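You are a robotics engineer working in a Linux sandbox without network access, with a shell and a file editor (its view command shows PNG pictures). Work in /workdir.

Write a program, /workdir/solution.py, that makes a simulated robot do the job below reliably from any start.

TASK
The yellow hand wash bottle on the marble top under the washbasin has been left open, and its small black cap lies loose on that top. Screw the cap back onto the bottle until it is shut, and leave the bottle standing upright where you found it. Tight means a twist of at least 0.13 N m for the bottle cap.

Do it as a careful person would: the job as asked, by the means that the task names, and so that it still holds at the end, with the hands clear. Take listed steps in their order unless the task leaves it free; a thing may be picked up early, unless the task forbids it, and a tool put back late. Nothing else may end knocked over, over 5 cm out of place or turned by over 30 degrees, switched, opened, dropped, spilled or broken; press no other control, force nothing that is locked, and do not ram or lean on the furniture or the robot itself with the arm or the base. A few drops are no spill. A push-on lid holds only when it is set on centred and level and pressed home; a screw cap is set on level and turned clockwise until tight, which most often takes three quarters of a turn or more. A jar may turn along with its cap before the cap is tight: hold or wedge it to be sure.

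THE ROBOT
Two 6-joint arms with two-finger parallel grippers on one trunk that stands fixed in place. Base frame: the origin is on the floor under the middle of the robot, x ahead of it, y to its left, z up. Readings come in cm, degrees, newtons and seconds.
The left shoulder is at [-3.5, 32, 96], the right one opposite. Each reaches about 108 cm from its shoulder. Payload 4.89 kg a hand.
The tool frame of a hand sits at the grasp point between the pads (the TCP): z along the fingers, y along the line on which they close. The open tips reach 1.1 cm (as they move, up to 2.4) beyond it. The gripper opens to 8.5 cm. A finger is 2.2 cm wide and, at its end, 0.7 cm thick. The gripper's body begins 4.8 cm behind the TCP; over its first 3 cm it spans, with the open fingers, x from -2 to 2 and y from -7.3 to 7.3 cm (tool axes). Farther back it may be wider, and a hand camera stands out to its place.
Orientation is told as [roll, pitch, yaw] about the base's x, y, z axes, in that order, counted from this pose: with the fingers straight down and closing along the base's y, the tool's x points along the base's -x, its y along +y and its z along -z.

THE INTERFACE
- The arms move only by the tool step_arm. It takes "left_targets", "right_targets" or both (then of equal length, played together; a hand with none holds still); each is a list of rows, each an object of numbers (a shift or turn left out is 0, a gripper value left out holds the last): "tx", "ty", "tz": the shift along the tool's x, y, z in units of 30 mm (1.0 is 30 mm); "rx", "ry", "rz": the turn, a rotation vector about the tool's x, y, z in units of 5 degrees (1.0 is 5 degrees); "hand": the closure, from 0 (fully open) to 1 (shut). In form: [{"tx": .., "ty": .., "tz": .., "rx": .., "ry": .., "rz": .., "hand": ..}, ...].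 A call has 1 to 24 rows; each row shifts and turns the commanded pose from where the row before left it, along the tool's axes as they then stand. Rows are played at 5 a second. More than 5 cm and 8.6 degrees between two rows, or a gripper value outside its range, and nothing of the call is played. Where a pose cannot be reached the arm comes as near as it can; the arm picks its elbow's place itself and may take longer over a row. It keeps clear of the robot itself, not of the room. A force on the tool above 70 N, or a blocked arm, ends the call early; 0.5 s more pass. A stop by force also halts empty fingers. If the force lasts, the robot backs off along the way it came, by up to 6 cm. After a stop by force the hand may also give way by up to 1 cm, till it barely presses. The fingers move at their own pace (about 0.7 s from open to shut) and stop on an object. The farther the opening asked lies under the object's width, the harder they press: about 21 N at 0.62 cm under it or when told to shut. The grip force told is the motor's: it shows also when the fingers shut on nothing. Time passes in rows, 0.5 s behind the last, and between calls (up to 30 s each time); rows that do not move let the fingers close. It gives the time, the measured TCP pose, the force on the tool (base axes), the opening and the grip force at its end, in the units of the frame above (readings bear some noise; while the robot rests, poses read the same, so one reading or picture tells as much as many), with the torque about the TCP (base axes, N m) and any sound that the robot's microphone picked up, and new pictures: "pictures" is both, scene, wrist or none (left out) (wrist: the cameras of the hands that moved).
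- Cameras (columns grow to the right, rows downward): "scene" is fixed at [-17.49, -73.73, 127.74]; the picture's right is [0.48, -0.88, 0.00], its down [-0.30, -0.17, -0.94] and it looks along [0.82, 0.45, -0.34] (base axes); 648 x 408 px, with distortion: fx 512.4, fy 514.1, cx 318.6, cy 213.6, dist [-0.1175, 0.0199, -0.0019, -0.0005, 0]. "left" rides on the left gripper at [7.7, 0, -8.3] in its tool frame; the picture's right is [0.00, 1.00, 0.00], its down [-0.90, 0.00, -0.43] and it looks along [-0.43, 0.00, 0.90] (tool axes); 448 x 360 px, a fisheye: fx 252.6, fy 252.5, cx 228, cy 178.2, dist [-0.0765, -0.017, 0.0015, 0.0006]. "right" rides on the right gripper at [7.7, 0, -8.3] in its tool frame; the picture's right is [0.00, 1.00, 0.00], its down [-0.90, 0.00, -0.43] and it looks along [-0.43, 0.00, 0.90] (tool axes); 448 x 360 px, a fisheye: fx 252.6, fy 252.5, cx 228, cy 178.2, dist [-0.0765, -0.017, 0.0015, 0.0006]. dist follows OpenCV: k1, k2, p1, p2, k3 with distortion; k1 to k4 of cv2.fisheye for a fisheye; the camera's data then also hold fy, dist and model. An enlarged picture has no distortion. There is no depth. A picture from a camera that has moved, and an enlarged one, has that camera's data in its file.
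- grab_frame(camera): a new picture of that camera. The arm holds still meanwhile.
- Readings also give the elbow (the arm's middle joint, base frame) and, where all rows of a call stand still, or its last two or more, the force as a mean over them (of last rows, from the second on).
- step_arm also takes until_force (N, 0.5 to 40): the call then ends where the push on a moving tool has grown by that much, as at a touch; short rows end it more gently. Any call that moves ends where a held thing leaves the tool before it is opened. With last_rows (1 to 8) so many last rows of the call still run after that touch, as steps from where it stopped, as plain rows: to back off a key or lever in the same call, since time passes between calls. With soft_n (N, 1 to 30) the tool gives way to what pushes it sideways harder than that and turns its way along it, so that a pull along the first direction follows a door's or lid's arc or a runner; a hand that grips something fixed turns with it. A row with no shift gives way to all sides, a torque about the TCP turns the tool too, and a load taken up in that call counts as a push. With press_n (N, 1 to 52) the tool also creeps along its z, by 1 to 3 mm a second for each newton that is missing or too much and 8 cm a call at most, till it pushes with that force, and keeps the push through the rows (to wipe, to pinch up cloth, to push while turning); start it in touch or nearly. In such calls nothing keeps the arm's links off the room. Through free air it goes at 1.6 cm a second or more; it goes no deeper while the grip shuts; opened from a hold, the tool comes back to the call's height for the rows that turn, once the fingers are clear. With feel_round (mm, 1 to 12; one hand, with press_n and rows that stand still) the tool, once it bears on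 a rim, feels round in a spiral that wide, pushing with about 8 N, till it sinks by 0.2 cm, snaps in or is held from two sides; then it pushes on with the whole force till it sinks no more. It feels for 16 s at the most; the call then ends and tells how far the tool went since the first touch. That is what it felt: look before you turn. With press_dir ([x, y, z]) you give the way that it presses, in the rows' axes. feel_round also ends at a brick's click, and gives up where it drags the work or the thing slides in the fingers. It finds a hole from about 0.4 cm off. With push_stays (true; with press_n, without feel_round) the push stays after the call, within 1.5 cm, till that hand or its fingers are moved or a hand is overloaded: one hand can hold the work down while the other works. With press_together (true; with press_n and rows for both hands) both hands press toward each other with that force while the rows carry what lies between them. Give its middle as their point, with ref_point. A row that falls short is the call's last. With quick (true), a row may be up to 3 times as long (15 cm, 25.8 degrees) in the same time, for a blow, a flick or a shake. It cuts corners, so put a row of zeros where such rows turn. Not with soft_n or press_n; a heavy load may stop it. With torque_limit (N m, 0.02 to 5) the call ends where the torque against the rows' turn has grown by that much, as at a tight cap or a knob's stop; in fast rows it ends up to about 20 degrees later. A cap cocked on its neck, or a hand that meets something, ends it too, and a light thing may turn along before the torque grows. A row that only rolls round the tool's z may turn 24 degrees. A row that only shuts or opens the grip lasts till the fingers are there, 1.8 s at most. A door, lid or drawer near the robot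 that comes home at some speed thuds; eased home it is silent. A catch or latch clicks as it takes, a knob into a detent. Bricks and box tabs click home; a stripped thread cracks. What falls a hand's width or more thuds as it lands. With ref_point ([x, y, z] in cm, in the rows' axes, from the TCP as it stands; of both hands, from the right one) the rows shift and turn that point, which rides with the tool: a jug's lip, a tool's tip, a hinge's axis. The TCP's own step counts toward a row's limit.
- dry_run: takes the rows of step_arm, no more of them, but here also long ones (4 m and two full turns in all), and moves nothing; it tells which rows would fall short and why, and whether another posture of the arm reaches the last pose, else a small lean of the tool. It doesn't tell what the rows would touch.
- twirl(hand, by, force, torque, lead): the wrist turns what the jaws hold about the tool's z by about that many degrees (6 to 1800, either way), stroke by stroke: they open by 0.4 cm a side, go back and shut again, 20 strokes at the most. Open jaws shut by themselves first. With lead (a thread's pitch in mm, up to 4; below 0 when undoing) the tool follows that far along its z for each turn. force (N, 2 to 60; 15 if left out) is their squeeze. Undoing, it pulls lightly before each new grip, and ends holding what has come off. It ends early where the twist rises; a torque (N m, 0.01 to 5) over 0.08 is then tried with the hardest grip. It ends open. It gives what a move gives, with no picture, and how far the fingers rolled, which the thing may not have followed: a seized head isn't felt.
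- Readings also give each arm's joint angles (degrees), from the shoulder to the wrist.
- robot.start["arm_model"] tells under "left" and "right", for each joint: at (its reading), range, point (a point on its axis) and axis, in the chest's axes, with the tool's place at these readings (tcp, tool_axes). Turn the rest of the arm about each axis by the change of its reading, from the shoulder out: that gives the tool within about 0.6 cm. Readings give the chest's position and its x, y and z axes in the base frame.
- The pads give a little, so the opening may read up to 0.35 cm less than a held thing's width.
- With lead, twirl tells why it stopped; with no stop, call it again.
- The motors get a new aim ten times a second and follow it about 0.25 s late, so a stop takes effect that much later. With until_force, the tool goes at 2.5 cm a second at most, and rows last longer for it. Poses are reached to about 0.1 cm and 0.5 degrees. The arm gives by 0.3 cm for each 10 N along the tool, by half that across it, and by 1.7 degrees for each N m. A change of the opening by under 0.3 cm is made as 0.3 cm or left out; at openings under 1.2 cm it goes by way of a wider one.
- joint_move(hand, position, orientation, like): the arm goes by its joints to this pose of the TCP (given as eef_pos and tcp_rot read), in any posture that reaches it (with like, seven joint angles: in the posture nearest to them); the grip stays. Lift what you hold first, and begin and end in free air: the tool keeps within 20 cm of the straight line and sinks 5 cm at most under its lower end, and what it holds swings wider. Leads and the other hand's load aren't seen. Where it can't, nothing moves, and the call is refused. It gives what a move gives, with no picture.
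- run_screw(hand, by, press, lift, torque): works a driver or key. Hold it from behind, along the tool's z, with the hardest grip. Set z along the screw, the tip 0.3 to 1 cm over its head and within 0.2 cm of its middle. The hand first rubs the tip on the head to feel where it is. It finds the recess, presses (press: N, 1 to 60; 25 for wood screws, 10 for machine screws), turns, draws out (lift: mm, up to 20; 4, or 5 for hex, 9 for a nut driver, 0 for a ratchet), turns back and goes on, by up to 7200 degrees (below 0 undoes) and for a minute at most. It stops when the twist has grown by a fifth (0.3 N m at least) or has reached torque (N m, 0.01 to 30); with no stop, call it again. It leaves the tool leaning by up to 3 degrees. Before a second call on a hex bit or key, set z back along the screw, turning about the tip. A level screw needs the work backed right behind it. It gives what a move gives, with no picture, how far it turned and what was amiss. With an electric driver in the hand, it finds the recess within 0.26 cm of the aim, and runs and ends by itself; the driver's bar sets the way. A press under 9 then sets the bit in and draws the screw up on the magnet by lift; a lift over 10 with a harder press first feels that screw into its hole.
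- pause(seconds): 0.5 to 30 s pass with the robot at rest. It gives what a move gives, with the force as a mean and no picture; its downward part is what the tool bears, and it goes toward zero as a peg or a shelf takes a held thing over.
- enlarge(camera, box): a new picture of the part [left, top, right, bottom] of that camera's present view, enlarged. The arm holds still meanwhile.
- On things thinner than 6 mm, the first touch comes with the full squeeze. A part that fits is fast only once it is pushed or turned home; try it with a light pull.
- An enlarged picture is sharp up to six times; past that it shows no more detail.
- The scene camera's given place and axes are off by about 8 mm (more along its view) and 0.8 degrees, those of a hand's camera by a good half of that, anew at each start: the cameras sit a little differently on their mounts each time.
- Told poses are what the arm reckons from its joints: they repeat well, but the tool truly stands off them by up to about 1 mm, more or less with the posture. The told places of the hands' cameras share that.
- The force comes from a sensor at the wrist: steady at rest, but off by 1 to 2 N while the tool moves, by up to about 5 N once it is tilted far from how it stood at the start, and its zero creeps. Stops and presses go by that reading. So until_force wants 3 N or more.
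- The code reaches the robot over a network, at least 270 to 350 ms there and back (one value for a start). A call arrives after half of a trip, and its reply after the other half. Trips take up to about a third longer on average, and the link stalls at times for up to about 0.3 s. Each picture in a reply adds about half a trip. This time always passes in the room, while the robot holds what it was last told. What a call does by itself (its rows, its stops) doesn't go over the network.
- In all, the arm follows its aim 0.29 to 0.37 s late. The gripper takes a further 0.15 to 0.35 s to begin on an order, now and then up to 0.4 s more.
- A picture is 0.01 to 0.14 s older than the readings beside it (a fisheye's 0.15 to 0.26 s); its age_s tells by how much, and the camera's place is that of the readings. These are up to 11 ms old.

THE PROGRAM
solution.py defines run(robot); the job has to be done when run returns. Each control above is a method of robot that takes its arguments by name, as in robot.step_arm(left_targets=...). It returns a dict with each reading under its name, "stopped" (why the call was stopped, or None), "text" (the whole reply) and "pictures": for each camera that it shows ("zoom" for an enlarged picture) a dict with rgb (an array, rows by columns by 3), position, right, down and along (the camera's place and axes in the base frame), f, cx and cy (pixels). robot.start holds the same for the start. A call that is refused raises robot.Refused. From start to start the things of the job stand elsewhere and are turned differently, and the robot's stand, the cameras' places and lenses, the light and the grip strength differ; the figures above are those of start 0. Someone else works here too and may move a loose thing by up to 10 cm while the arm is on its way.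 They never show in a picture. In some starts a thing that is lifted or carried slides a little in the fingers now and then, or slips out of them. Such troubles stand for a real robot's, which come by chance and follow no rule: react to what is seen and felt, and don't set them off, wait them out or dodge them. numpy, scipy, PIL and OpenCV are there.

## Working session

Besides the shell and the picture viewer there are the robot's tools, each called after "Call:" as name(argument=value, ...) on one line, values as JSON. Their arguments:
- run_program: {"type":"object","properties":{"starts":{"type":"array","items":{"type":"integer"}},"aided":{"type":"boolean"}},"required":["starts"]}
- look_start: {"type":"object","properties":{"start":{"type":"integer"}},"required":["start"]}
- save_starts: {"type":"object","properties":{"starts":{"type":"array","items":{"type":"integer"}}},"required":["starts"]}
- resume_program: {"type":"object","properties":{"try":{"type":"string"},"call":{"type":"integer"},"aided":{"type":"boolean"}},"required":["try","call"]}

Start 0 reads:
time_s: 0.0
left_eef_pos: [38.11, -7.15, 108.75]
left_tcp_rot: [0.0, 0.0, 0.0]
left_wrist_force: [0.0, 0.0, 0.0]
left_torque: [0.0, 0.0, 0.0]
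left_gripper_width: 8.5
left_finger_force: 0.0
left_joint angles: [43.7, 11.2, 0.0, 85.7, 97.0, 90.0, 43.6]
left_elbow: [11.49, 35.79, 137.69]
right_eef_pos: [38.98, -53.11, 110.75]
right_tcp_rot: [0.0, 0.0, 0.0]
right_wrist_force: [0.0, 0.0, 0.0]
right_torque: [0.0, 0.0, 0.0]
right_gripper_width: 8.5
right_finger_force: 0.1
right_joint angles: [-41.3, -23.7, 0.0, 113.6, 89.9, 90.0, -41.3]
right_elbow: [-6.39, -30.19, 134.9]
chest position: [-0.02, -0.01, 96.0]
chest axes: [[1.0, 0.0004, 0.0], [-0.0004, 1.0, 0.0], [0.0, 0.0, 1.0]]
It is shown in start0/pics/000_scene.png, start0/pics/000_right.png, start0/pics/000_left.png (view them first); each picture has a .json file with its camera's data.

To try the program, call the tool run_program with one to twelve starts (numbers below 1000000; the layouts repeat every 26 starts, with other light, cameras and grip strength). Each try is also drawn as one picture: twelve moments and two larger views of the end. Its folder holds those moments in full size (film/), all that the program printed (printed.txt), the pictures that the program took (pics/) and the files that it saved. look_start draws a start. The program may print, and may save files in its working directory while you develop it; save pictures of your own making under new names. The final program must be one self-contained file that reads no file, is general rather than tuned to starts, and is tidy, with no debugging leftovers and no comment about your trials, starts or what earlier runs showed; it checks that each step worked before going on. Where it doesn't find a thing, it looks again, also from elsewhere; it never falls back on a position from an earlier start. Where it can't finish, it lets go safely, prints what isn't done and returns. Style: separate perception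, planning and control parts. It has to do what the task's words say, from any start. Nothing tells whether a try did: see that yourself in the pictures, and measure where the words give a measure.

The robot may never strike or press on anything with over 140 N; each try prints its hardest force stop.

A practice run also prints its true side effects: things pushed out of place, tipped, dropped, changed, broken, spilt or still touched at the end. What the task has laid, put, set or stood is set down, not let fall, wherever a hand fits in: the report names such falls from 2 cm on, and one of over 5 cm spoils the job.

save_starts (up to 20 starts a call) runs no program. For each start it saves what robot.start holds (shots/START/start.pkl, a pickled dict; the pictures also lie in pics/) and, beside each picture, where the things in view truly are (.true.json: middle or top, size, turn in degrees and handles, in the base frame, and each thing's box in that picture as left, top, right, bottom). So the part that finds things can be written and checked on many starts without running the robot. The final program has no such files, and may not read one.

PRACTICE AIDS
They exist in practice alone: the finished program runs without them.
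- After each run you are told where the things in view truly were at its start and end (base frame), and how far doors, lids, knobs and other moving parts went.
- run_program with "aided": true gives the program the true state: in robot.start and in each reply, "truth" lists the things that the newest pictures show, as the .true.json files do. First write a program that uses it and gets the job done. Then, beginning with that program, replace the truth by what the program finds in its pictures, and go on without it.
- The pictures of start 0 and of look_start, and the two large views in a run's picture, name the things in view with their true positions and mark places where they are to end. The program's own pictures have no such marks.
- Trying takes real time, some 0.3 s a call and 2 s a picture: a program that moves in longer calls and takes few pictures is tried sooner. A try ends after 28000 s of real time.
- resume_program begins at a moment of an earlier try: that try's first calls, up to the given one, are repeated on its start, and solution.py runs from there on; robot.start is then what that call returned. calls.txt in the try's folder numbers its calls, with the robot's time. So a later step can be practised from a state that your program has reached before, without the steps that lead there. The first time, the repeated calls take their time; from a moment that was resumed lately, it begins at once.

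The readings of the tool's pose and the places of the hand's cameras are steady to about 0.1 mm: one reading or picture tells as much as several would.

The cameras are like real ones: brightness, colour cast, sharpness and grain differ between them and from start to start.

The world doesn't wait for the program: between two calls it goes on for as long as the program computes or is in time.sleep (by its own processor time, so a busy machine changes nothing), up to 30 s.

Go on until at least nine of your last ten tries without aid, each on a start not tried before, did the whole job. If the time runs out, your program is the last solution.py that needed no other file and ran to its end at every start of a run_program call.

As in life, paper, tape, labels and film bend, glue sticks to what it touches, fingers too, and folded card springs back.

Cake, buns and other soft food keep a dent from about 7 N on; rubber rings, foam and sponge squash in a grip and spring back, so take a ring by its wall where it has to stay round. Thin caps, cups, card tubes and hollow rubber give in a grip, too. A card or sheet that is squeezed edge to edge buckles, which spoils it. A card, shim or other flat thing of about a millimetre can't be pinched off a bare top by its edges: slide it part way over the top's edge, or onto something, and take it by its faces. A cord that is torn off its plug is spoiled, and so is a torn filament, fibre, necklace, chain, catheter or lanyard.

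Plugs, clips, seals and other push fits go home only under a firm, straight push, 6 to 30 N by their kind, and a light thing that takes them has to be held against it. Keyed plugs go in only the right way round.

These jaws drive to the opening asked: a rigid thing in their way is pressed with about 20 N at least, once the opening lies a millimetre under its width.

```bash
cd /workdir; ls -laR . | head -50; cat start0/pics/*.json; nproc; free -g; python3 -c "import cv2, scipy, numpy; print(cv2.__version__, scipy.__version__, numpy.__version__)"
```

```text
.:
total 16
drwxr-xr-x  4 agent agent 4096 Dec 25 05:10 .
drwxr-xr-x 22 root  root  4096 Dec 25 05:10 ..
drwxr-xr-x  2 agent agent 4096 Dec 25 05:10 pics
drwxr-xr-x  3 agent agent 4096 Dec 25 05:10 start0

./pics:
total 8
drwxr-xr-x 2 agent agent 4096 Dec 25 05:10 .
drwxr-xr-x 4 agent agent 4096 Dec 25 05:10 ..

./start0:
total 12
drwxr-xr-x 3 agent agent 4096 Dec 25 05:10 .
drwxr-xr-x 4 agent agent 4096 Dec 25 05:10 ..
drwxr-xr-x 2 agent agent 4096 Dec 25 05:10 pics

./start0/pics:
total 848
drwxr-xr-x 2 agent agent   4096 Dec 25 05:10 .
drwxr-xr-x 3 agent agent   4096 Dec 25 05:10 ..
-rw-r--r-- 1 agent agent    268 Jan  1  1970 000_left.json
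-rw-r--r-- 1 agent agent 234495 Jan  1  1970 000_left.png
-rw-r--r-- 1 agent agent    268 Jan  1  1970 000_right.json
-rw-r--r-- 1 agent agent 226784 Jan  1  1970 000_right.png
-rw-r--r-- 1 agent agent    277 Jan  1  1970 000_scene.json
-rw-r--r-- 1 agent agent 380462 Jan  1  1970 000_scene.png
{"position": [30.38, -7.12, 117.09], "right": [-0.0012, 1.0, -0.0001], "down": [0.903, 0.0011, 0.4297], "along": [0.4297, 0.0005, -0.903], "f": 252.6, "cx": 228.0, "cy": 178.2, "fy": 252.5, "dist": [-0.0765, -0.017, 0.0015, 0.0006], "model": "fisheye", "age_s": 0.165}{"position": [31.37, -53.15, 118.99], "right": [-0.002, 1.0, -0.0007], "down": [0.9033, 0.0021, 0.429], "along": [0.429, 0.0002, -0.9033], "f": 252.6, "cx": 228.0, "cy": 178.2, "fy": 252.5, "dist": [-0.0765, -0.017, 0.0015, 0.0006], "model": "fisheye", "age_s": 0.245}{"position": [-17.49, -73.73, 127.74], "right": [0.4813, -0.8765, 0.0], "down": [-0.3006, -0.1651, -0.9393], "along": [0.8234, 0.4521, -0.343], "f": 512.4, "cx": 318.6, "cy": 213.6, "fy": 514.1, "dist": [-0.1175, 0.0199, -0.0019, -0.0005, 0], "model": "radial", "age_s": 0.031}2
               total        used        free      shared  buff/cache   available
Mem:               3           0           3           0           0           3
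Swap:              0           0           0
4.12.0 1.16.1 2.3.5
```

View /workdir/start0/pics/000_scene.png

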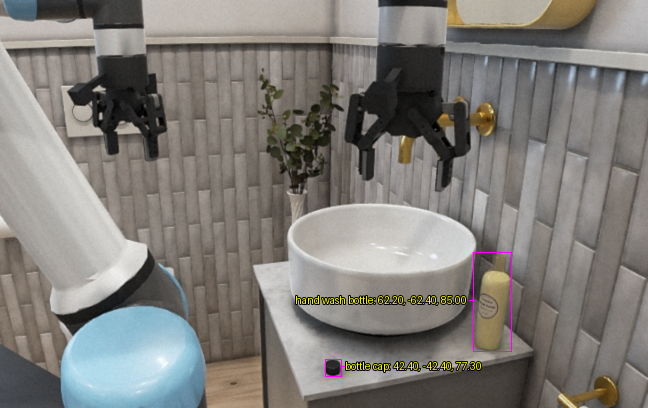

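View /workdir/start0/pics/000_right.png

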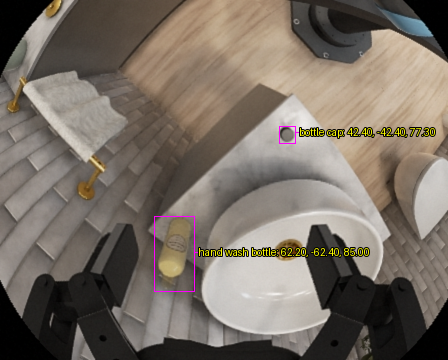

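View /workdir/start0/pics/000_left.png

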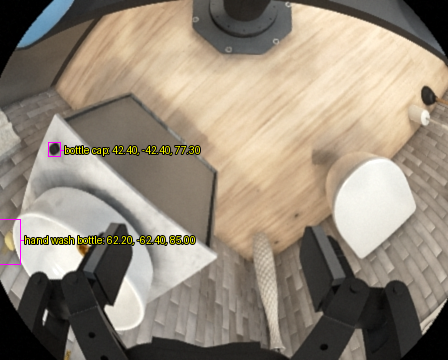

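Call:
save_starts(starts=[0,1,2,3,4,5,6,7,8,9,10,11,12,13])

```text
shots/0: start.pkl, pics/000_scene.true.json, pics/000_right.true.json, pics/000_left.true.json
shots/1: start.pkl, pics/000_scene.true.json, pics/000_right.true.json, pics/000_left.true.json
shots/2: start.pkl, pics/000_scene.true.json, pics/000_right.true.json, pics/000_left.true.json
shots/3: start.pkl, pics/000_scene.true.json, pics/000_right.true.json, pics/000_left.true.json
shots/4: start.pkl, pics/000_scene.true.json, pics/000_right.true.json, pics/000_left.true.json
shots/5: start.pkl, pics/000_scene.true.json, pics/000_right.true.json, pics/000_left.true.json
shots/6: start.pkl, pics/000_scene.true.json, pics/000_right.true.json, pics/000_left.true.json
shots/7: start.pkl, pics/000_scene.true.json, pics/000_right.true.json, pics/000_left.true.json
shots/8: start.pkl, pics/000_scene.true.json, pics/000_right.true.json, pics/000_left.true.json
shots/9: start.pkl, pics/000_scene.true.json, pics/000_right.true.json, pics/000_left.true.json
shots/10: start.pkl, pics/000_scene.true.json, pics/000_right.true.json, pics/000_left.true.json
shots/11: start.pkl, pics/000_scene.true.json, pics/000_right.true.json, pics/000_left.true.json
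shots/12: start.pkl, pics/000_scene.true.json, pics/000_right.true.json, pics/000_left.true.json
shots/13: start.pkl, pics/000_scene.true.json, pics/000_right.true.json, pics/000_left.true.json
```

```bash
cd /workdir; ls shots/0 shots/0/pics; cat shots/0/pics/*.true.json; python3 -c "
import pickle
d=pickle.load(open('shots/0/start.pkl','rb'))
for k,v in d.items():
    if k=='pictures':
        for c,p in v.items(): print(c,{a:(b if a!='rgb' else b.shape) for a,b in p.items()})
    else: print(k,':',v)
"
```

```text
shots/0:
pics
start.pkl

shots/0/pics:
000_left.json
000_left.png
000_left.true.json
000_right.json
000_right.png
000_right.true.json
000_scene.json
000_scene.png
000_scene.true.json
{"time_s": 0.0, "things": [{"name": "hand wash bottle", "centre": [62.2, -62.4, 85.0], "size": [4.8, 4.8, 16.8], "yaw": -111.0, "tilt": 0, "foot_top_z": [76.6, 93.4], "box": [-5, 219, 20, 264]}, {"name": "bottle cap", "centre": [42.4, -42.4, 77.3], "size": [2.5, 2.4, 1.4], "yaw": -45.0, "tilt": 0, "foot_top_z": [76.6, 78.0], "box": [48, 142, 60, 156]}]}{"time_s": 0.0, "things": [{"name": "hand wash bottle", "centre": [62.2, -62.4, 85.0], "size": [4.8, 4.8, 16.8], "yaw": -111.0, "tilt": 0, "foot_top_z": [76.6, 93.4], "box": [154, 216, 194, 291]}, {"name": "bottle cap", "centre": [42.4, -42.4, 77.3], "size": [2.5, 2.4, 1.4], "yaw": -45.0, "tilt": 0, "foot_top_z": [76.6, 78.0], "box": [279, 126, 295, 143]}]}{"time_s": 0.0, "things": [{"name": "hand wash bottle", "centre": [62.2, -62.4, 85.0], "size": [4.8, 4.8, 16.8], "yaw": -111.0, "tilt": 0, "foot_top_z": [76.6, 93.4], "box": [473, 252, 511, 351]}, {"name": "bottle cap", "centre": [42.4, -42.4, 77.3], "size": [2.5, 2.4, 1.4], "yaw": -45.0, "tilt": 0, "foot_top_z": [76.6, 78.0], "box": [325, 359, 341, 376]}]}stopped : None
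text : time_s: 0.0
left_eef_pos: [38.11, -7.15, 108.75]
left_tcp_rot: [0.0, 0.0, 0.0]
left_wrist_force: [0.0, 0.0, 0.0]
left_torque: [0.0, 0.0, 0.0]
left_gripper_width: 8.5
left_finger_force: 0.0
left_joint angles: [43.7, 11.2, 0.0, 85.7, 97.0, 90.0, 43.6]
left_elbow: [11.49, 35.79, 137.69]
right_eef_pos: [38.98, -53.11, 110.75]
right_tcp_rot: [0.0, 0.0, 0.0]
right_wrist_force: [0.0, 0.0, 0.0]
right_torque: [0.0, 0.0, 0.0]
right_gripper_width: 8.5
right_finger_force: 0.1
right_joint angles: [-41.3, -23.7, 0.0, 113.6, 89.9, 90.0, -41.3]
right_elbow: [-6.39, -30.19, 134.9]
chest position: [-0.02, -0.01, 96.0]
chest axes: [[1.0, 0.0004, 0.0], [-0.0004, 1.0, 0.0], [0.0, 0.0, 1.0]]
time_s : 0.0
left_eef_pos : [38.11, -7.15, 108.75]
left_tcp_rot : [0.0, 0.0, 0.0]
left_wrist_force : [0.0, 0.0, 0.0]
left_torque : [0.0, 0.0, 0.0]
left_gripper_width : 8.5
left_finger_force : 0.0
left_joint angles : [43.7, 11.2, 0.0, 85.7, 97.0, 90.0, 43.6]
left_elbow : [11.49, 35.79, 137.69]
right_eef_pos : [38.98, -53.11, 110.75]
right_tcp_rot : [0.0, 0.0, 0.0]
right_wrist_force : [0.0, 0.0, 0.0]
right_torque : [0.0, 0.0, 0.0]
right_gripper_width : 8.5
right_finger_force : 0.1
right_joint angles : [-41.3, -23.7, 0.0, 113.6, 89.9, 90.0, -41.3]
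right_elbow : [-6.39, -30.19, 134.9]
chest position : [-0.02, -0.01, 96.0]
chest axes : [[1.0, 0.0004, 0.0], [-0.0004, 1.0, 0.0], [0.0, 0.0, 1.0]]
scene {'position': array([-17.49, -73.73, 127.74]), 'right': array([ 0.4813, -0.8765,  0.    ]), 'down': array([-0.3006, -0.1651, -0.9393]), 'along': array([ 0.8234,  0.4521, -0.343 ]), 'f': 512.4, 'cx': 318.6, 'cy': 213.6, 'fy': 514.1, 'dist': array([-0.1175,  0.0199, -0.0019, -0.0005,  0.    ]), 'model': 'radial', 'age_s': 0.031, 'rgb': (408, 648, 3)}
right {'position': array([ 31.37, -53.15, 118.99]), 'right': array([-2.e-03,  1.e+00, -7.e-04]), 'down': array([0.9033, 0.0021, 0.429 ]), 'along': array([ 4.290e-01,  2.000e-04, -9.033e-01]), 'f': 252.6, 'cx': 228.0, 'cy': 178.2, 'fy': 252.5, 'dist': array([-0.0765, -0.017 ,  0.0015,  0.0006]), 'model': 'fisheye', 'age_s': 0.245, 'rgb': (360, 448, 3)}
left {'position': array([ 30.38,  -7.12, 117.09]), 'right': array([-1.2e-03,  1.0e+00, -1.0e-04]), 'down': array([0.903 , 0.0011, 0.4297]), 'along': array([ 4.297e-01,  5.000e-04, -9.030e-01]), 'f': 252.6, 'cx': 228.0, 'cy': 178.2, 'fy': 252.5, 'dist': array([-0.0765, -0.017 ,  0.0015,  0.0006]), 'model': 'fisheye', 'age_s': 0.165, 'rgb': (360, 448, 3)}
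arm_model : {'left': {'at': [43.69, 11.2, 0.0, 85.74, 96.96, 90.02, 43.65], 'range': [[-170.0, 170.0], [-95.0, 112.0], [0.0, 0.0], [2.0, 164.0], [-66.0, 273.0], [-170.0, 170.0], [-175.0, 175.0]], 'point': [[6.0, 42.0, 0.0], [-3.53, 32.02, 0.0], [-3.53, 32.02, 0.0], [11.49, 35.79, 41.69], [39.63, 8.91, 36.95], [30.85, -0.27, 36.95], [38.09, -7.18, 26.95]], 'axis': [[0.0, 0.0, -1.0], [0.6907, 0.7231, 0.0], [0.0, 0.0, 0.0], [0.6907, 0.7231, 0.0], [-0.6907, -0.7231, 0.0], [0.7231, -0.6907, 0.0003], [-0.0004, 0.0, 1.0]], 'slides': [False, False, False, False, False, False, False], 'tcp': [38.1, -7.18, 12.75], 'tool_axes': [[-1.0, 0.0007, -0.0004], [0.0007, 1.0, 0.0], [0.0004, 0.0, -1.0]]}, 'right': {'at': [-41.28, -23.69, 0.0, 113.63, 89.95, 90.03, -41.28], 'range': [[-170.0, 170.0], [-95.0, 112.0], [0.0, 0.0], [2.0, 164.0], [-66.0, 273.0], [-170.0, 170.0], [-175.0, 175.0]], 'point': [[6.0, -42.0, 0.0], [15.11, -31.63, 0.0], [15.11, -31.63, 0.0], [-6.37, -30.21, 38.92], [23.09, -56.07, 38.96], [31.46, -46.53, 38.96], [38.98, -53.13, 28.96]], 'axis': [[0.0, 0.0, 1.0], [0.6598, 0.7515, 0.0], [0.0, 0.0, 0.0], [0.6598, 0.7515, 0.0], [-0.6598, -0.7515, 0.0], [-0.7515, 0.6598, -0.0002], [-0.0002, -0.0005, -1.0]], 'slides': [False, False, False, False, False, False, False], 'tcp': [38.97, -53.14, 14.76], 'tool_axes': [[-1.0, 0.0, 0.0002], [0.0, 1.0, -0.0005], [-0.0002, -0.0005, -1.0]]}}
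```

```bash
cd /workdir; mkdir -p dev; cat > dev/sheet.py <<'E'
import pickle, json, sys, numpy as np, cv2
starts=[int(a) for a in sys.argv[2:]]
rows=[]
for s in starts:
    d=pickle.load(open(f'shots/{s}/start.pkl','rb'))
    t=json.load(open(f'shots/{s}/pics/000_scene.true.json'))
    print(s,[ (x['name'][:6],x['centre'],x['size'],x['yaw'],x['tilt']) for x in t['things']], d['left_eef_pos'], d['right_eef_pos'], d['pictures']['scene']['position'], d['chest position'])
    ims=[]
    for c in ['scene','left','right']:
        im=d['pictures'][c]['rgb']
        im=cv2.resize(im,(int(im.shape[1]*360/im.shape[0]),360),interpolation=cv2.INTER_AREA)
        ims.append(im)
    r=np.hstack(ims).copy()
    cv2.putText(r,str(s),(5,25),0,0.9,(255,0,0),2)
    rows.append(r)
w=max(r.shape[1] for r in rows)
rows=[np.pad(r,((0,0),(0,w-r.shape[1]),(0,0))) for r in rows]
cv2.imwrite(sys.argv[1],np.vstack(rows)[...,::-1])
E
python3 dev/sheet.py dev/a.png 0 1 2 3; python3 dev/sheet.py dev/b.png 4 5 6 7; python3 dev/sheet.py dev/c.png 8 9 10 11;  python3 dev/sheet.py dev/d.png 12 13
```

```text
0 [('hand w', [62.2, -62.4, 85.0], [4.8, 4.8, 16.8], -111.0, 0), ('bottle', [42.4, -42.4, 77.3], [2.5, 2.4, 1.4], -45.0, 0)] [38.11, -7.15, 108.75] [38.98, -53.11, 110.75] [-17.49 -73.73 127.74] [-0.02, -0.01, 96.0]Traceback (most recent call last):
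  File "/workdir/dev/sheet.py", line 7, in <module>
    print(s,[ (x['name'][:6],x['centre'],x['size'],x['yaw'],x['tilt']) for x in t['things']], d['left_eef_pos'], d['right_eef_pos'], d['pictures']['scene']['position'], d['chest position'])
                                         ~^^^^^^^^
KeyError: 'size'
Traceback (most recent call last):
  File "/workdir/dev/sheet.py", line 7, in <module>
    print(s,[ (x['name'][:6],x['centre'],x['size'],x['yaw'],x['tilt']) for x in t['things']], d['left_eef_pos'], d['right_eef_pos'], d['pictures']['scene']['position'], d['chest position'])
                                         ~^^^^^^^^
KeyError: 'size'
Traceback (most recent call last):
  File "/workdir/dev/sheet.py", line 7, in <module>
    print(s,[ (x['name'][:6],x['centre'],x['size'],x['yaw'],x['tilt']) for x in t['things']], d['left_eef_pos'], d['right_eef_pos'], d['pictures']['scene']['position'], d['chest position'])
                                         ~^^^^^^^^
KeyError: 'size'
Traceback (most recent call last):
  File "/workdir/dev/sheet.py", line 7, in <module>
    print(s,[ (x['name'][:6],x['centre'],x['size'],x['yaw'],x['tilt']) for x in t['things']], d['left_eef_pos'], d['right_eef_pos'], d['pictures']['scene']['position'], d['chest position'])
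                                         ~^^^^^^^^
KeyError: 'size'
```

View /workdir/dev/a.png

```text
The path /workdir/dev/a.png does not exist. Please provide a valid path.
```

View /workdir/dev/b.png

```text
The path /workdir/dev/b.png does not exist. Please provide a valid path.
```

```bash
cd /workdir; for s in 1 2 3 4 5 6 7 8 9 10 11 12 13; do echo $s; cat shots/$s/pics/000_scene.true.json; echo; done
```

```text
1
{"time_s": 0.0, "things": [{"name": "hand wash bottle", "centre": [76.3, 4.5, 85.0], "size": [4.8, 4.8, 16.8], "yaw": 117.0, "tilt": 0, "foot_top_z": [76.6, 93.4], "box": [331, 332, 362, 364]}, {"name": "tap lever", "centre": [91.0, 32.3, 107.1], "handles": [[91.0, 32.3, 105.0]], "moves": "turns", "axis": [0.0, 1.0, 0.0], "pivot": [91.0, 32.3, 111.4], "now": 0.0, "shut_open": [0.0, 48.0], "box": [571, 425, 584, 430]}, {"name": "temperature knob", "centre": [92.0, 32.3, 112.2], "handles": [[91.4, 32.3, 112.2]], "moves": "turns", "axis": [1.0, 0.0, 0.0], "pivot": [92.0, 32.3, 112.2], "now": 0.0, "shut_open": [-45.0, 45.0]}, {"name": "bottle cap", "centre": [60.0, 5.0, 77.3], "size": [2.5, 2.4, 1.4], "yaw": 0.0, "tilt": 0, "foot_top_z": [76.6, 78.0], "box": [327, 251, 340, 265]}]}
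2
{"time_s": 0.0, "things": [{"name": "hand wash bottle", "centre": [86.9, -1.2, 85.0], "size": [4.8, 4.8, 16.8], "yaw": 45.0, "tilt": 0, "foot_top_z": [76.6, 93.4], "box": [433, 266, 473, 388]}, {"name": "tap lever", "centre": [101.0, 27.3, 107.1], "handles": [[101.0, 27.3, 105.0]], "moves": "turns", "axis": [0.0, 1.0, 0.0], "pivot": [101.0, 27.3, 111.4], "now": 0.0, "shut_open": [0.0, 48.0], "box": [491, 135, 500, 175]}, {"name": "temperature knob", "centre": [102.0, 27.3, 112.2], "handles": [[101.4, 27.3, 112.2]], "moves": "turns", "axis": [1.0, 0.0, 0.0], "pivot": [102.0, 27.3, 112.2], "now": 0.0, "shut_open": [-45.0, 45.0], "box": [489, 115, 516, 136]}, {"name": "bottle cap", "centre": [70.0, 0.0, 77.3], "size": [2.5, 2.4, 1.4], "yaw": 0.0, "tilt": 0, "foot_top_z": [76.6, 78.0], "box": [323, 365, 340, 382]}]}
3
{"time_s": 0.0, "things": [{"name": "hand wash bottle", "centre": [83.3, -6.1, 85.0], "size": [4.8, 4.8, 16.8], "yaw": -24.0, "tilt": 0, "foot_top_z": [76.6, 93.4], "box": [282, 290, 303, 310]}, {"name": "tap lever", "centre": [96.0, 22.3, 107.1], "handles": [[96.0, 22.3, 105.0]], "moves": "turns", "axis": [0.0, 1.0, 0.0], "pivot": [96.0, 22.3, 111.4], "now": 0.0, "shut_open": [0.0, 48.0], "box": [404, 392, 412, 398]}, {"name": "temperature knob", "centre": [97.0, 22.3, 112.2], "handles": [[96.4, 22.3, 112.2]], "moves": "turns", "axis": [1.0, 0.0, 0.0], "pivot": [97.0, 22.3, 112.2], "now": 0.0, "shut_open": [-45.0, 45.0], "box": [405, 395, 426, 409]}]}
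4
{"time_s": 0.0, "things": [{"name": "hand wash bottle", "centre": [70.2, -1.4, 85.0], "size": [4.8, 4.8, 16.8], "yaw": -113.0, "tilt": 0, "foot_top_z": [76.6, 93.4], "box": [307, 337, 338, 367]}, {"name": "temperature knob", "centre": [87.0, 27.3, 112.2], "handles": [[86.4, 27.3, 112.2]], "moves": "turns", "axis": [1.0, 0.0, 0.0], "pivot": [87.0, 27.3, 112.2], "now": 0.0, "shut_open": [-45.0, 45.0]}, {"name": "tap lever", "centre": [86.0, 27.3, 107.1], "handles": [[86.0, 27.3, 105.0]], "moves": "turns", "axis": [0.0, 1.0, 0.0], "pivot": [86.0, 27.3, 111.4], "now": 0.0, "shut_open": [0.0, 48.0]}, {"name": "bottle cap", "centre": [55.0, 0.0, 77.3], "size": [2.5, 2.4, 1.4], "yaw": 0.0, "tilt": 0, "foot_top_z": [76.6, 78.0], "box": [328, 262, 341, 276]}]}
5
{"time_s": 0.0, "things": [{"name": "hand wash bottle", "centre": [81.3, 10.3, 85.0], "size": [4.8, 4.8, 16.8], "yaw": -10.0, "tilt": 0, "foot_top_z": [76.6, 93.4], "box": [327, 304, 352, 331]}, {"name": "tap lever", "centre": [91.0, 37.3, 107.1], "handles": [[91.0, 37.3, 105.0]], "moves": "turns", "axis": [0.0, 1.0, 0.0], "pivot": [91.0, 37.3, 111.4], "now": 0.0, "shut_open": [0.0, 48.0], "box": [503, 406, 523, 423]}, {"name": "temperature knob", "centre": [92.0, 37.3, 112.2], "handles": [[91.4, 37.3, 112.2]], "moves": "turns", "axis": [1.0, 0.0, 0.0], "pivot": [92.0, 37.3, 112.2], "now": 0.0, "shut_open": [-45.0, 45.0], "box": [519, 412, 550, 435]}, {"name": "bottle cap", "centre": [60.0, 10.0, 77.3], "size": [2.5, 2.4, 1.4], "yaw": 0.0, "tilt": 0, "foot_top_z": [76.6, 78.0], "box": [345, 211, 357, 224]}]}
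6
{"time_s": 0.0, "things": [{"name": "hand wash bottle", "centre": [45.8, -52.7, 85.0], "size": [4.8, 4.8, 16.8], "yaw": -120.0, "tilt": 0, "foot_top_z": [76.6, 93.4], "box": [282, 263, 303, 285]}, {"name": "bottle cap", "centre": [38.9, -45.9, 77.3], "size": [2.5, 2.4, 1.4], "yaw": -45.0, "tilt": 0, "foot_top_z": [76.6, 78.0], "box": [302, 234, 311, 245]}, {"name": "temperature knob", "centre": [80.8, -49.2, 112.2], "handles": [[80.4, -48.8, 112.2]], "moves": "turns", "axis": [0.71, -0.71, 0.0], "pivot": [80.8, -49.3, 112.2], "now": 0.0, "shut_open": [-45.0, 45.0], "box": [379, 420, 402, 437]}, {"name": "tap lever", "centre": [80.1, -48.5, 107.1], "handles": [[80.1, -48.5, 105.0]], "moves": "turns", "axis": [0.71, 0.71, 0.0], "pivot": [80.1, -48.5, 111.4], "now": 0.0, "shut_open": [0.0, 48.0], "box": [381, 416, 389, 422]}]}
7
{"time_s": 0.0, "things": [{"name": "hand wash bottle", "centre": [66.6, -69.4, 85.0], "size": [4.8, 4.8, 16.8], "yaw": 99.0, "tilt": 0, "foot_top_z": [76.6, 93.4], "box": [436, 220, 461, 278]}, {"name": "bottle cap", "centre": [46.0, -45.9, 77.3], "size": [2.5, 2.4, 1.4], "yaw": -45.0, "tilt": 0, "foot_top_z": [76.6, 78.0], "box": [336, 300, 345, 312]}]}
8
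{"time_s": 0.0, "things": [{"name": "hand wash bottle", "centre": [79.1, -1.3, 85.0], "size": [4.8, 4.8, 16.8], "yaw": 36.0, "tilt": 0, "foot_top_z": [76.6, 93.4], "box": [292, 285, 313, 307]}, {"name": "tap lever", "centre": [96.0, 27.3, 107.1], "handles": [[96.0, 27.3, 105.0]], "moves": "turns", "axis": [0.0, 1.0, 0.0], "pivot": [96.0, 27.3, 111.4], "now": 0.0, "shut_open": [0.0, 48.0], "box": [415, 412, 423, 420]}, {"name": "temperature knob", "centre": [97.0, 27.3, 112.2], "handles": [[96.4, 27.3, 112.2]], "moves": "turns", "axis": [1.0, 0.0, 0.0], "pivot": [97.0, 27.3, 112.2], "now": 0.0, "shut_open": [-45.0, 45.0], "box": [415, 417, 438, 434]}, {"name": "bottle cap", "centre": [65.0, 0.0, 77.3], "size": [2.5, 2.4, 1.4], "yaw": 0.0, "tilt": 0, "foot_top_z": [76.6, 78.0], "box": [319, 238, 328, 248]}]}
9
{"time_s": 0.0, "things": [{"name": "hand wash bottle", "centre": [78.7, -1.5, 85.0], "size": [4.8, 4.8, 16.8], "yaw": -64.0, "tilt": 0, "foot_top_z": [76.6, 93.4], "box": [259, 322, 290, 351]}, {"name": "bottle cap", "centre": [55.0, 0.0, 77.3], "size": [2.5, 2.4, 1.4], "yaw": 0.0, "tilt": 0, "foot_top_z": [76.6, 78.0], "box": [358, 250, 371, 263]}, {"name": "soap pump", "centre": [78.8, -62.0, 91.9], "handles": [[81.0, -62.0, 92.6]], "moves": "slides", "axis": [0.0, 0.0, -1.0], "now": -0.0, "shut_open": [0.0, 1.3], "box": [36, 89, 81, 126]}, {"name": "hand towel", "centre": [82.5, -36.0, 69.5], "corners": [[84.5, -24.0, 57.1], [81.3, -23.2, 79.8], [81.4, -48.5, 67.2], [83.6, -48.5, 67.5]], "top_z": 81.2, "own_corners": [[83.2, -48.4, 56.5], [84.5, -24.0, 57.1], [81.7, -24.6, 58.4], [81.2, -48.3, 59.1]], "lies_open": 0.07, "box": [100, 186, 207, 292]}, {"name": "basin plug", "centre": [66.0, -58.0, 78.1], "size": [5.4, 5.4, 3.0], "yaw": 0.0, "tilt": 0, "foot_top_z":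 [76.6, 79.6], "box": [127, 103, 151, 125]}]}
10
{"time_s": 0.0, "things": [{"name": "hand wash bottle", "centre": [85.0, 1.1, 85.0], "size": [4.8, 4.8, 16.8], "yaw": -54.0, "tilt": 0, "foot_top_z": [76.6, 93.4], "box": [328, 308, 350, 330]}, {"name": "tap lever", "centre": [91.0, 27.3, 107.1], "handles": [[91.0, 27.3, 105.0]], "moves": "turns", "axis": [0.0, 1.0, 0.0], "pivot": [91.0, 27.3, 111.4], "now": 0.0, "shut_open": [0.0, 48.0], "box": [472, 311, 479, 315]}, {"name": "temperature knob", "centre": [92.0, 27.3, 112.2], "handles": [[91.4, 27.3, 112.2]], "moves": "turns", "axis": [1.0, 0.0, 0.0], "pivot": [92.0, 27.3, 112.2], "now": 0.0, "shut_open": [-45.0, 45.0], "box": [478, 306, 498, 313]}, {"name": "bottle cap", "centre": [60.0, 0.0, 77.3], "size": [2.5, 2.4, 1.4], "yaw": 0.0, "tilt": 0, "foot_top_z": [76.6, 78.0], "box": [301, 218, 311, 228]}]}
11
{"time_s": 0.0, "things": [{"name": "hand wash bottle", "centre": [68.0, 5.6, 85.0], "size": [4.8, 4.8, 16.8], "yaw": -127.0, "tilt": 0, "foot_top_z": [76.6, 93.4], "box": [277, 265, 299, 285]}, {"name": "soap pump", "centre": [83.8, -57.0, 91.9], "handles": [[86.0, -57.0, 92.6]], "moves": "slides", "axis": [0.0, 0.0, -1.0], "now": -0.0, "shut_open": [0.0, 1.3], "box": [22, 184, 49, 221]}, {"name": "tap lever", "centre": [91.0, 32.3, 107.1], "handles": [[91.0, 32.3, 105.0]], "moves": "turns", "axis": [0.0, 1.0, 0.0], "pivot": [91.0, 32.3, 111.4], "now": 0.0, "shut_open": [0.0, 48.0], "box": [340, 430, 346, 438]}, {"name": "basin plug", "centre": [71.0, -53.0, 78.1], "size": [5.4, 5.4, 3.0], "yaw": 0.0, "tilt": 0, "foot_top_z": [76.6, 79.6], "box": [86, 172, 105, 189]}, {"name": "bar of soap", "centre": [58.0, -57.0, 79.0], "size": [8.7, 5.7, 3.0], "yaw": -90.0, "tilt": 0, "foot_top_z": [77.5, 80.5], "box": [89, 115, 104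, 129]}, {"name": "soap dish", "centre": [58.0, -57.0, 77.8], "size": [12.5, 9.0, 2.4], "yaw": -90.0, "tilt": 0, "foot_top_z": [76.6, 79.0], "box": [81, 108, 107, 134]}, {"name": "bottle cap", "centre": [60.0, 5.0, 77.3], "size": [2.5, 2.4, 1.4], "yaw": 0.0, "tilt": 0, "foot_top_z": [76.6, 78.0], "box": [297, 241, 307, 250]}]}
12
{"time_s": 0.0, "things": [{"name": "hand wash bottle", "centre": [70.8, 24.4, 85.0], "size": [4.8, 4.8, 16.8], "yaw": -94.0, "tilt": 0, "foot_top_z": [76.6, 93.4], "box": [286, 324, 317, 357]}, {"name": "tap lever", "centre": [86.0, 52.3, 107.1], "handles": [[86.0, 52.3, 105.0]], "moves": "turns", "axis": [0.0, 1.0, 0.0], "pivot": [86.0, 52.3, 111.4], "now": 0.0, "shut_open": [0.0, 48.0]}, {"name": "temperature knob", "centre": [87.0, 52.3, 112.2], "handles": [[86.4, 52.3, 112.2]], "moves": "turns", "axis": [1.0, 0.0, 0.0], "pivot": [87.0, 52.3, 112.2], "now": 0.0, "shut_open": [-45.0, 45.0]}, {"name": "bottle cap", "centre": [55.0, 25.0, 77.3], "size": [2.5, 2.4, 1.4], "yaw": 0.0, "tilt": 0, "foot_top_z": [76.6, 78.0], "box": [353, 269, 368, 283]}]}
13
{"time_s": 0.0, "things": [{"name": "hand wash bottle", "centre": [66.9, -6.7, 85.0], "size": [4.8, 4.8, 16.8], "yaw": -101.0, "tilt": 0, "foot_top_z": [76.6, 93.4], "box": [328, 217, 353, 297]}, {"name": "temperature knob", "centre": [67.0, 22.3, 112.2], "handles": [[66.4, 22.3, 112.2]], "moves": "turns", "axis": [1.0, 0.0, 0.0], "pivot": [67.0, 22.3, 112.2], "now": 0.0, "shut_open": [-45.0, 45.0], "box": [237, 85, 262, 105]}, {"name": "tap lever", "centre": [66.0, 22.3, 107.1], "handles": [[66.0, 22.3, 105.0]], "moves": "turns", "axis": [0.0, 1.0, 0.0], "pivot": [66.0, 22.3, 111.4], "now": 0.0, "shut_open": [0.0, 48.0], "box": [244, 115, 250, 137]}, {"name": "soap pump", "centre": [58.8, -67.0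, 91.9], "handles": [[61.0, -67.0, 92.6]], "moves": "slides", "axis": [0.0, 0.0, -1.0], "now": -0.0, "shut_open": [0.0, 1.3], "box": [647, 408, 654, 426]}, {"name": "hand towel", "centre": [62.5, -41.0, 69.5], "corners": [[64.5, -29.0, 57.1], [61.3, -28.2, 79.8], [61.4, -53.5, 67.2], [63.6, -53.5, 67.5]], "top_z": 81.2, "own_corners": [[63.2, -53.4, 56.5], [64.5, -29.0, 57.1], [61.7, -29.6, 58.4], [61.2, -53.3, 59.1]], "lies_open": 0.07, "box": [398, 328, 547, 437]}, {"name": "soap dispenser", "centre": [61.0, -67.0, 83.0], "size": [8.6, 8.6, 12.9], "yaw": 0.0, "tilt": 0, "foot_top_z": [76.6, 89.5], "box": [618, 422, 650, 428]}]}
```

```bash
cd /workdir; cat > dev/sheet.py <<'E'
import pickle, json, sys, numpy as np, cv2
starts=[int(a) for a in sys.argv[2:]]
rows=[]
for s in starts:
    d=pickle.load(open(f'shots/{s}/start.pkl','rb'))
    t=json.load(open(f'shots/{s}/pics/000_scene.true.json'))
    p=d['pictures']['scene']
    print(s,[ (x['name'][:6],x['centre']) for x in t['things'] if 'bottle' in x['name']], d['left_eef_pos'], d['right_eef_pos'],d['left_tcp_rot'], d['right_tcp_rot'], p['position'],p['along'],p['rgb'].shape,p['f'],p.get('model'), d['chest position'], list(d['pictures']))
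    ims=[]
    for c in ['scene','left','right']:
        im=d['pictures'][c]['rgb']
        im=cv2.resize(im,(int(im.shape[1]*360/im.shape[0]),360),interpolation=cv2.INTER_AREA)
        ims.append(im)
    r=np.hstack(ims).copy()
    cv2.putText(r,str(s),(5,25),0,0.9,(255,0,0),2)
    rows.append(r)
w=max(r.shape[1] for r in rows)
rows=[np.pad(r,((0,0),(0,w-r.shape[1]),(0,0))) for r in rows]
cv2.imwrite(sys.argv[1],np.vstack(rows)[...,::-1])
E
python3 dev/sheet.py dev/a.png 0 1 2 3; python3 dev/sheet.py dev/b.png 4 5 6 7; python3 dev/sheet.py dev/c.png 8 9 10 11;  python3 dev/sheet.py dev/d.png 12 13
```

```text
0 [('hand w', [62.2, -62.4, 85.0]), ('bottle', [42.4, -42.4, 77.3])] [38.11, -7.15, 108.75] [38.98, -53.11, 110.75] [0.0, 0.0, 0.0] [0.0, 0.0, 0.0] [-17.49 -73.73 127.74] [ 0.8234  0.4521 -0.343 ] (408, 648, 3) 512.4 radial [-0.02, -0.01, 96.0] ['scene', 'right', 'left']
1 [('hand w', [76.3, 4.5, 85.0]), ('bottle', [60.0, 5.0, 77.3])] [49.34, 26.62, 114.95] [53.74, -15.83, 115.95] [0.0, 0.0, 0.0] [0.0, 0.0, 0.0] [ 71.97   0.36 169.87] [-0.2118  0.0322 -0.9768] (408, 648, 3) 491.6 radial [0.01, -0.02, 95.99] ['scene', 'right', 'left']
2 [('hand w', [86.9, -1.2, 85.0]), ('bottle', [70.0, 0.0, 77.3])] [64.55, 23.83, 108.33] [52.66, -19.18, 109.25] [0.0, 0.0, 0.0] [0.0, 0.0, 0.0] [ 69.05 -68.05 113.11] [-0.0252  0.9863 -0.1633] (408, 648, 3) 512.4 radial [-0.01, -0.0, 96.0] ['scene', 'right', 'left']
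3 [('hand w', [83.3, -6.1, 85.0])] [58.49, 23.4, 116.37] [57.21, -34.94, 112.25] [0.0, 0.0, 0.0] [0.1, 0.0, -0.1] [ 79.26  -1.26 212.07] [-0.1368 -0.0342 -0.99  ] (408, 648, 3) 512.4 radial [-0.0, -0.01, 96.0] ['scene', 'right', 'left']
4 [('hand w', [70.2, -1.4, 85.0]), ('bottle', [55.0, 0.0, 77.3])] [52.65, 19.25, 116.75] [48.84, -27.49, 116.48] [0.0, -0.1, 0.0] [0.0, 0.0, 0.0] [ 73.52  -2.34 169.78] [-0.2813 -0.0155 -0.9595] (408, 648, 3) 511.8 radial [-0.0, 0.02, 96.0] ['scene', 'right', 'left']
5 [('hand w', [81.3, 10.3, 85.0]), ('bottle', [60.0, 10.0, 77.3])] [59.96, 42.42, 110.06] [54.41, -13.46, 114.74] [0.0, 0.0, 0.0] [0.0, 0.0, 0.0] [ 78.13   6.15 173.78] [-0.2009 -0.0275 -0.9792] (408, 648, 3) 444.7 radial [0.0, -0.01, 95.99] ['scene', 'right', 'left']
6 [('hand w', [45.8, -52.7, 85.0]), ('bottle', [38.9, -45.9, 77.3])] [46.96, -6.5, 112.54] [40.89, -52.38, 115.99] [-0.1, 0.0, 0.1] [0.0, 0.0, 0.0] [ 53.34 -49.65 206.01] [-0.1637  0.0772 -0.9835] (408, 648, 3) 512.4 radial [0.01, 0.01, 95.98] ['scene', 'right', 'left']
7 [('hand w', [66.6, -69.4, 85.0]), ('bottle', [46.0, -45.9, 77.3])] [47.34, -2.96, 116.63] [31.79, -46.15, 115.76] [0.0, 0.0, 0.1] [0.0, 0.0, 0.1] [-41.17 -66.33 167.78] [ 0.7884  0.2399 -0.5665] (408, 648, 3) 512.4 radial [0.01, -0.01, 96.0] ['scene', 'right', 'left']
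8 [('hand w', [79.1, -1.3, 85.0]), ('bottle', [65.0, 0.0, 77.3])] [67.1, 28.16, 107.26] [52.5, -19.53, 117.36] [-0.1, -0.1, 0.0] [-0.1, 0.0, 0.2] [ 77.84   3.42 208.92] [-0.1453 -0.0391 -0.9886] (408, 648, 3) 512.4 radial [0.0, 0.01, 96.0] ['scene', 'right', 'left']
9 [('hand w', [78.7, -1.5, 85.0]), ('bottle', [55.0, 0.0, 77.3])] [64.61, 25.18, 110.71] [64.47, -25.61, 107.52] [0.1, -0.1, 0.0] [0.0, 0.0, 0.0] [ 75.06   4.65 170.96] [-0.1945 -0.1869 -0.9629] (408, 648, 3) 477.2 radial [-0.01, -0.01, 96.01] ['scene', 'right', 'left']
10 [('hand w', [85.0, 1.1, 85.0]), ('bottle', [60.0, 0.0, 77.3])] [58.83, 21.58, 110.41] [52.64, -19.29, 115.29] [0.0, 0.0, 0.0] [0.0, 0.0, 0.0] [ 79.85  -3.1  207.53] [-0.1643  0.0466 -0.9853] (408, 648, 3) 512.4 radial [0.02, -0.01, 96.0] ['scene', 'right', 'left']
11 [('hand w', [68.0, 5.6, 85.0]), ('bottle', [60.0, 5.0, 77.3])] [52.21, 30.76, 116.09] [62.62, -27.19, 107.6] [0.0, 0.1, 0.1] [0.0, 0.1, -0.1] [ 61.31   8.88 212.16] [-0.0693 -0.0373 -0.9969] (408, 648, 3) 512.4 radial [0.01, 0.0, 96.0] ['scene', 'right', 'left']
12 [('hand w', [70.8, 24.4, 85.0]), ('bottle', [55.0, 25.0, 77.3])] [56.52, 51.12, 112.65] [47.4, 1.63, 111.93] [0.0, 0.0, 0.0] [0.0, 0.0, 0.0] [ 72.39  28.39 169.79] [-0.2196 -0.1841 -0.9581] (408, 648, 3) 510.9 radial [-0.01, 0.01, 96.0] ['scene', 'right', 'left']
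13 [('hand w', [66.9, -6.7, 85.0])] [53.15, 17.81, 114.78] [62.1, -33.59, 110.42] [0.0, 0.0, 0.0] [0.0, 0.0, 0.0] [  5.28 -68.4  138.58] [ 0.5992  0.6685 -0.4406] (408, 648, 3) 512.4 radial [-0.0, -0.03, 96.0] ['scene', 'right', 'left']
```

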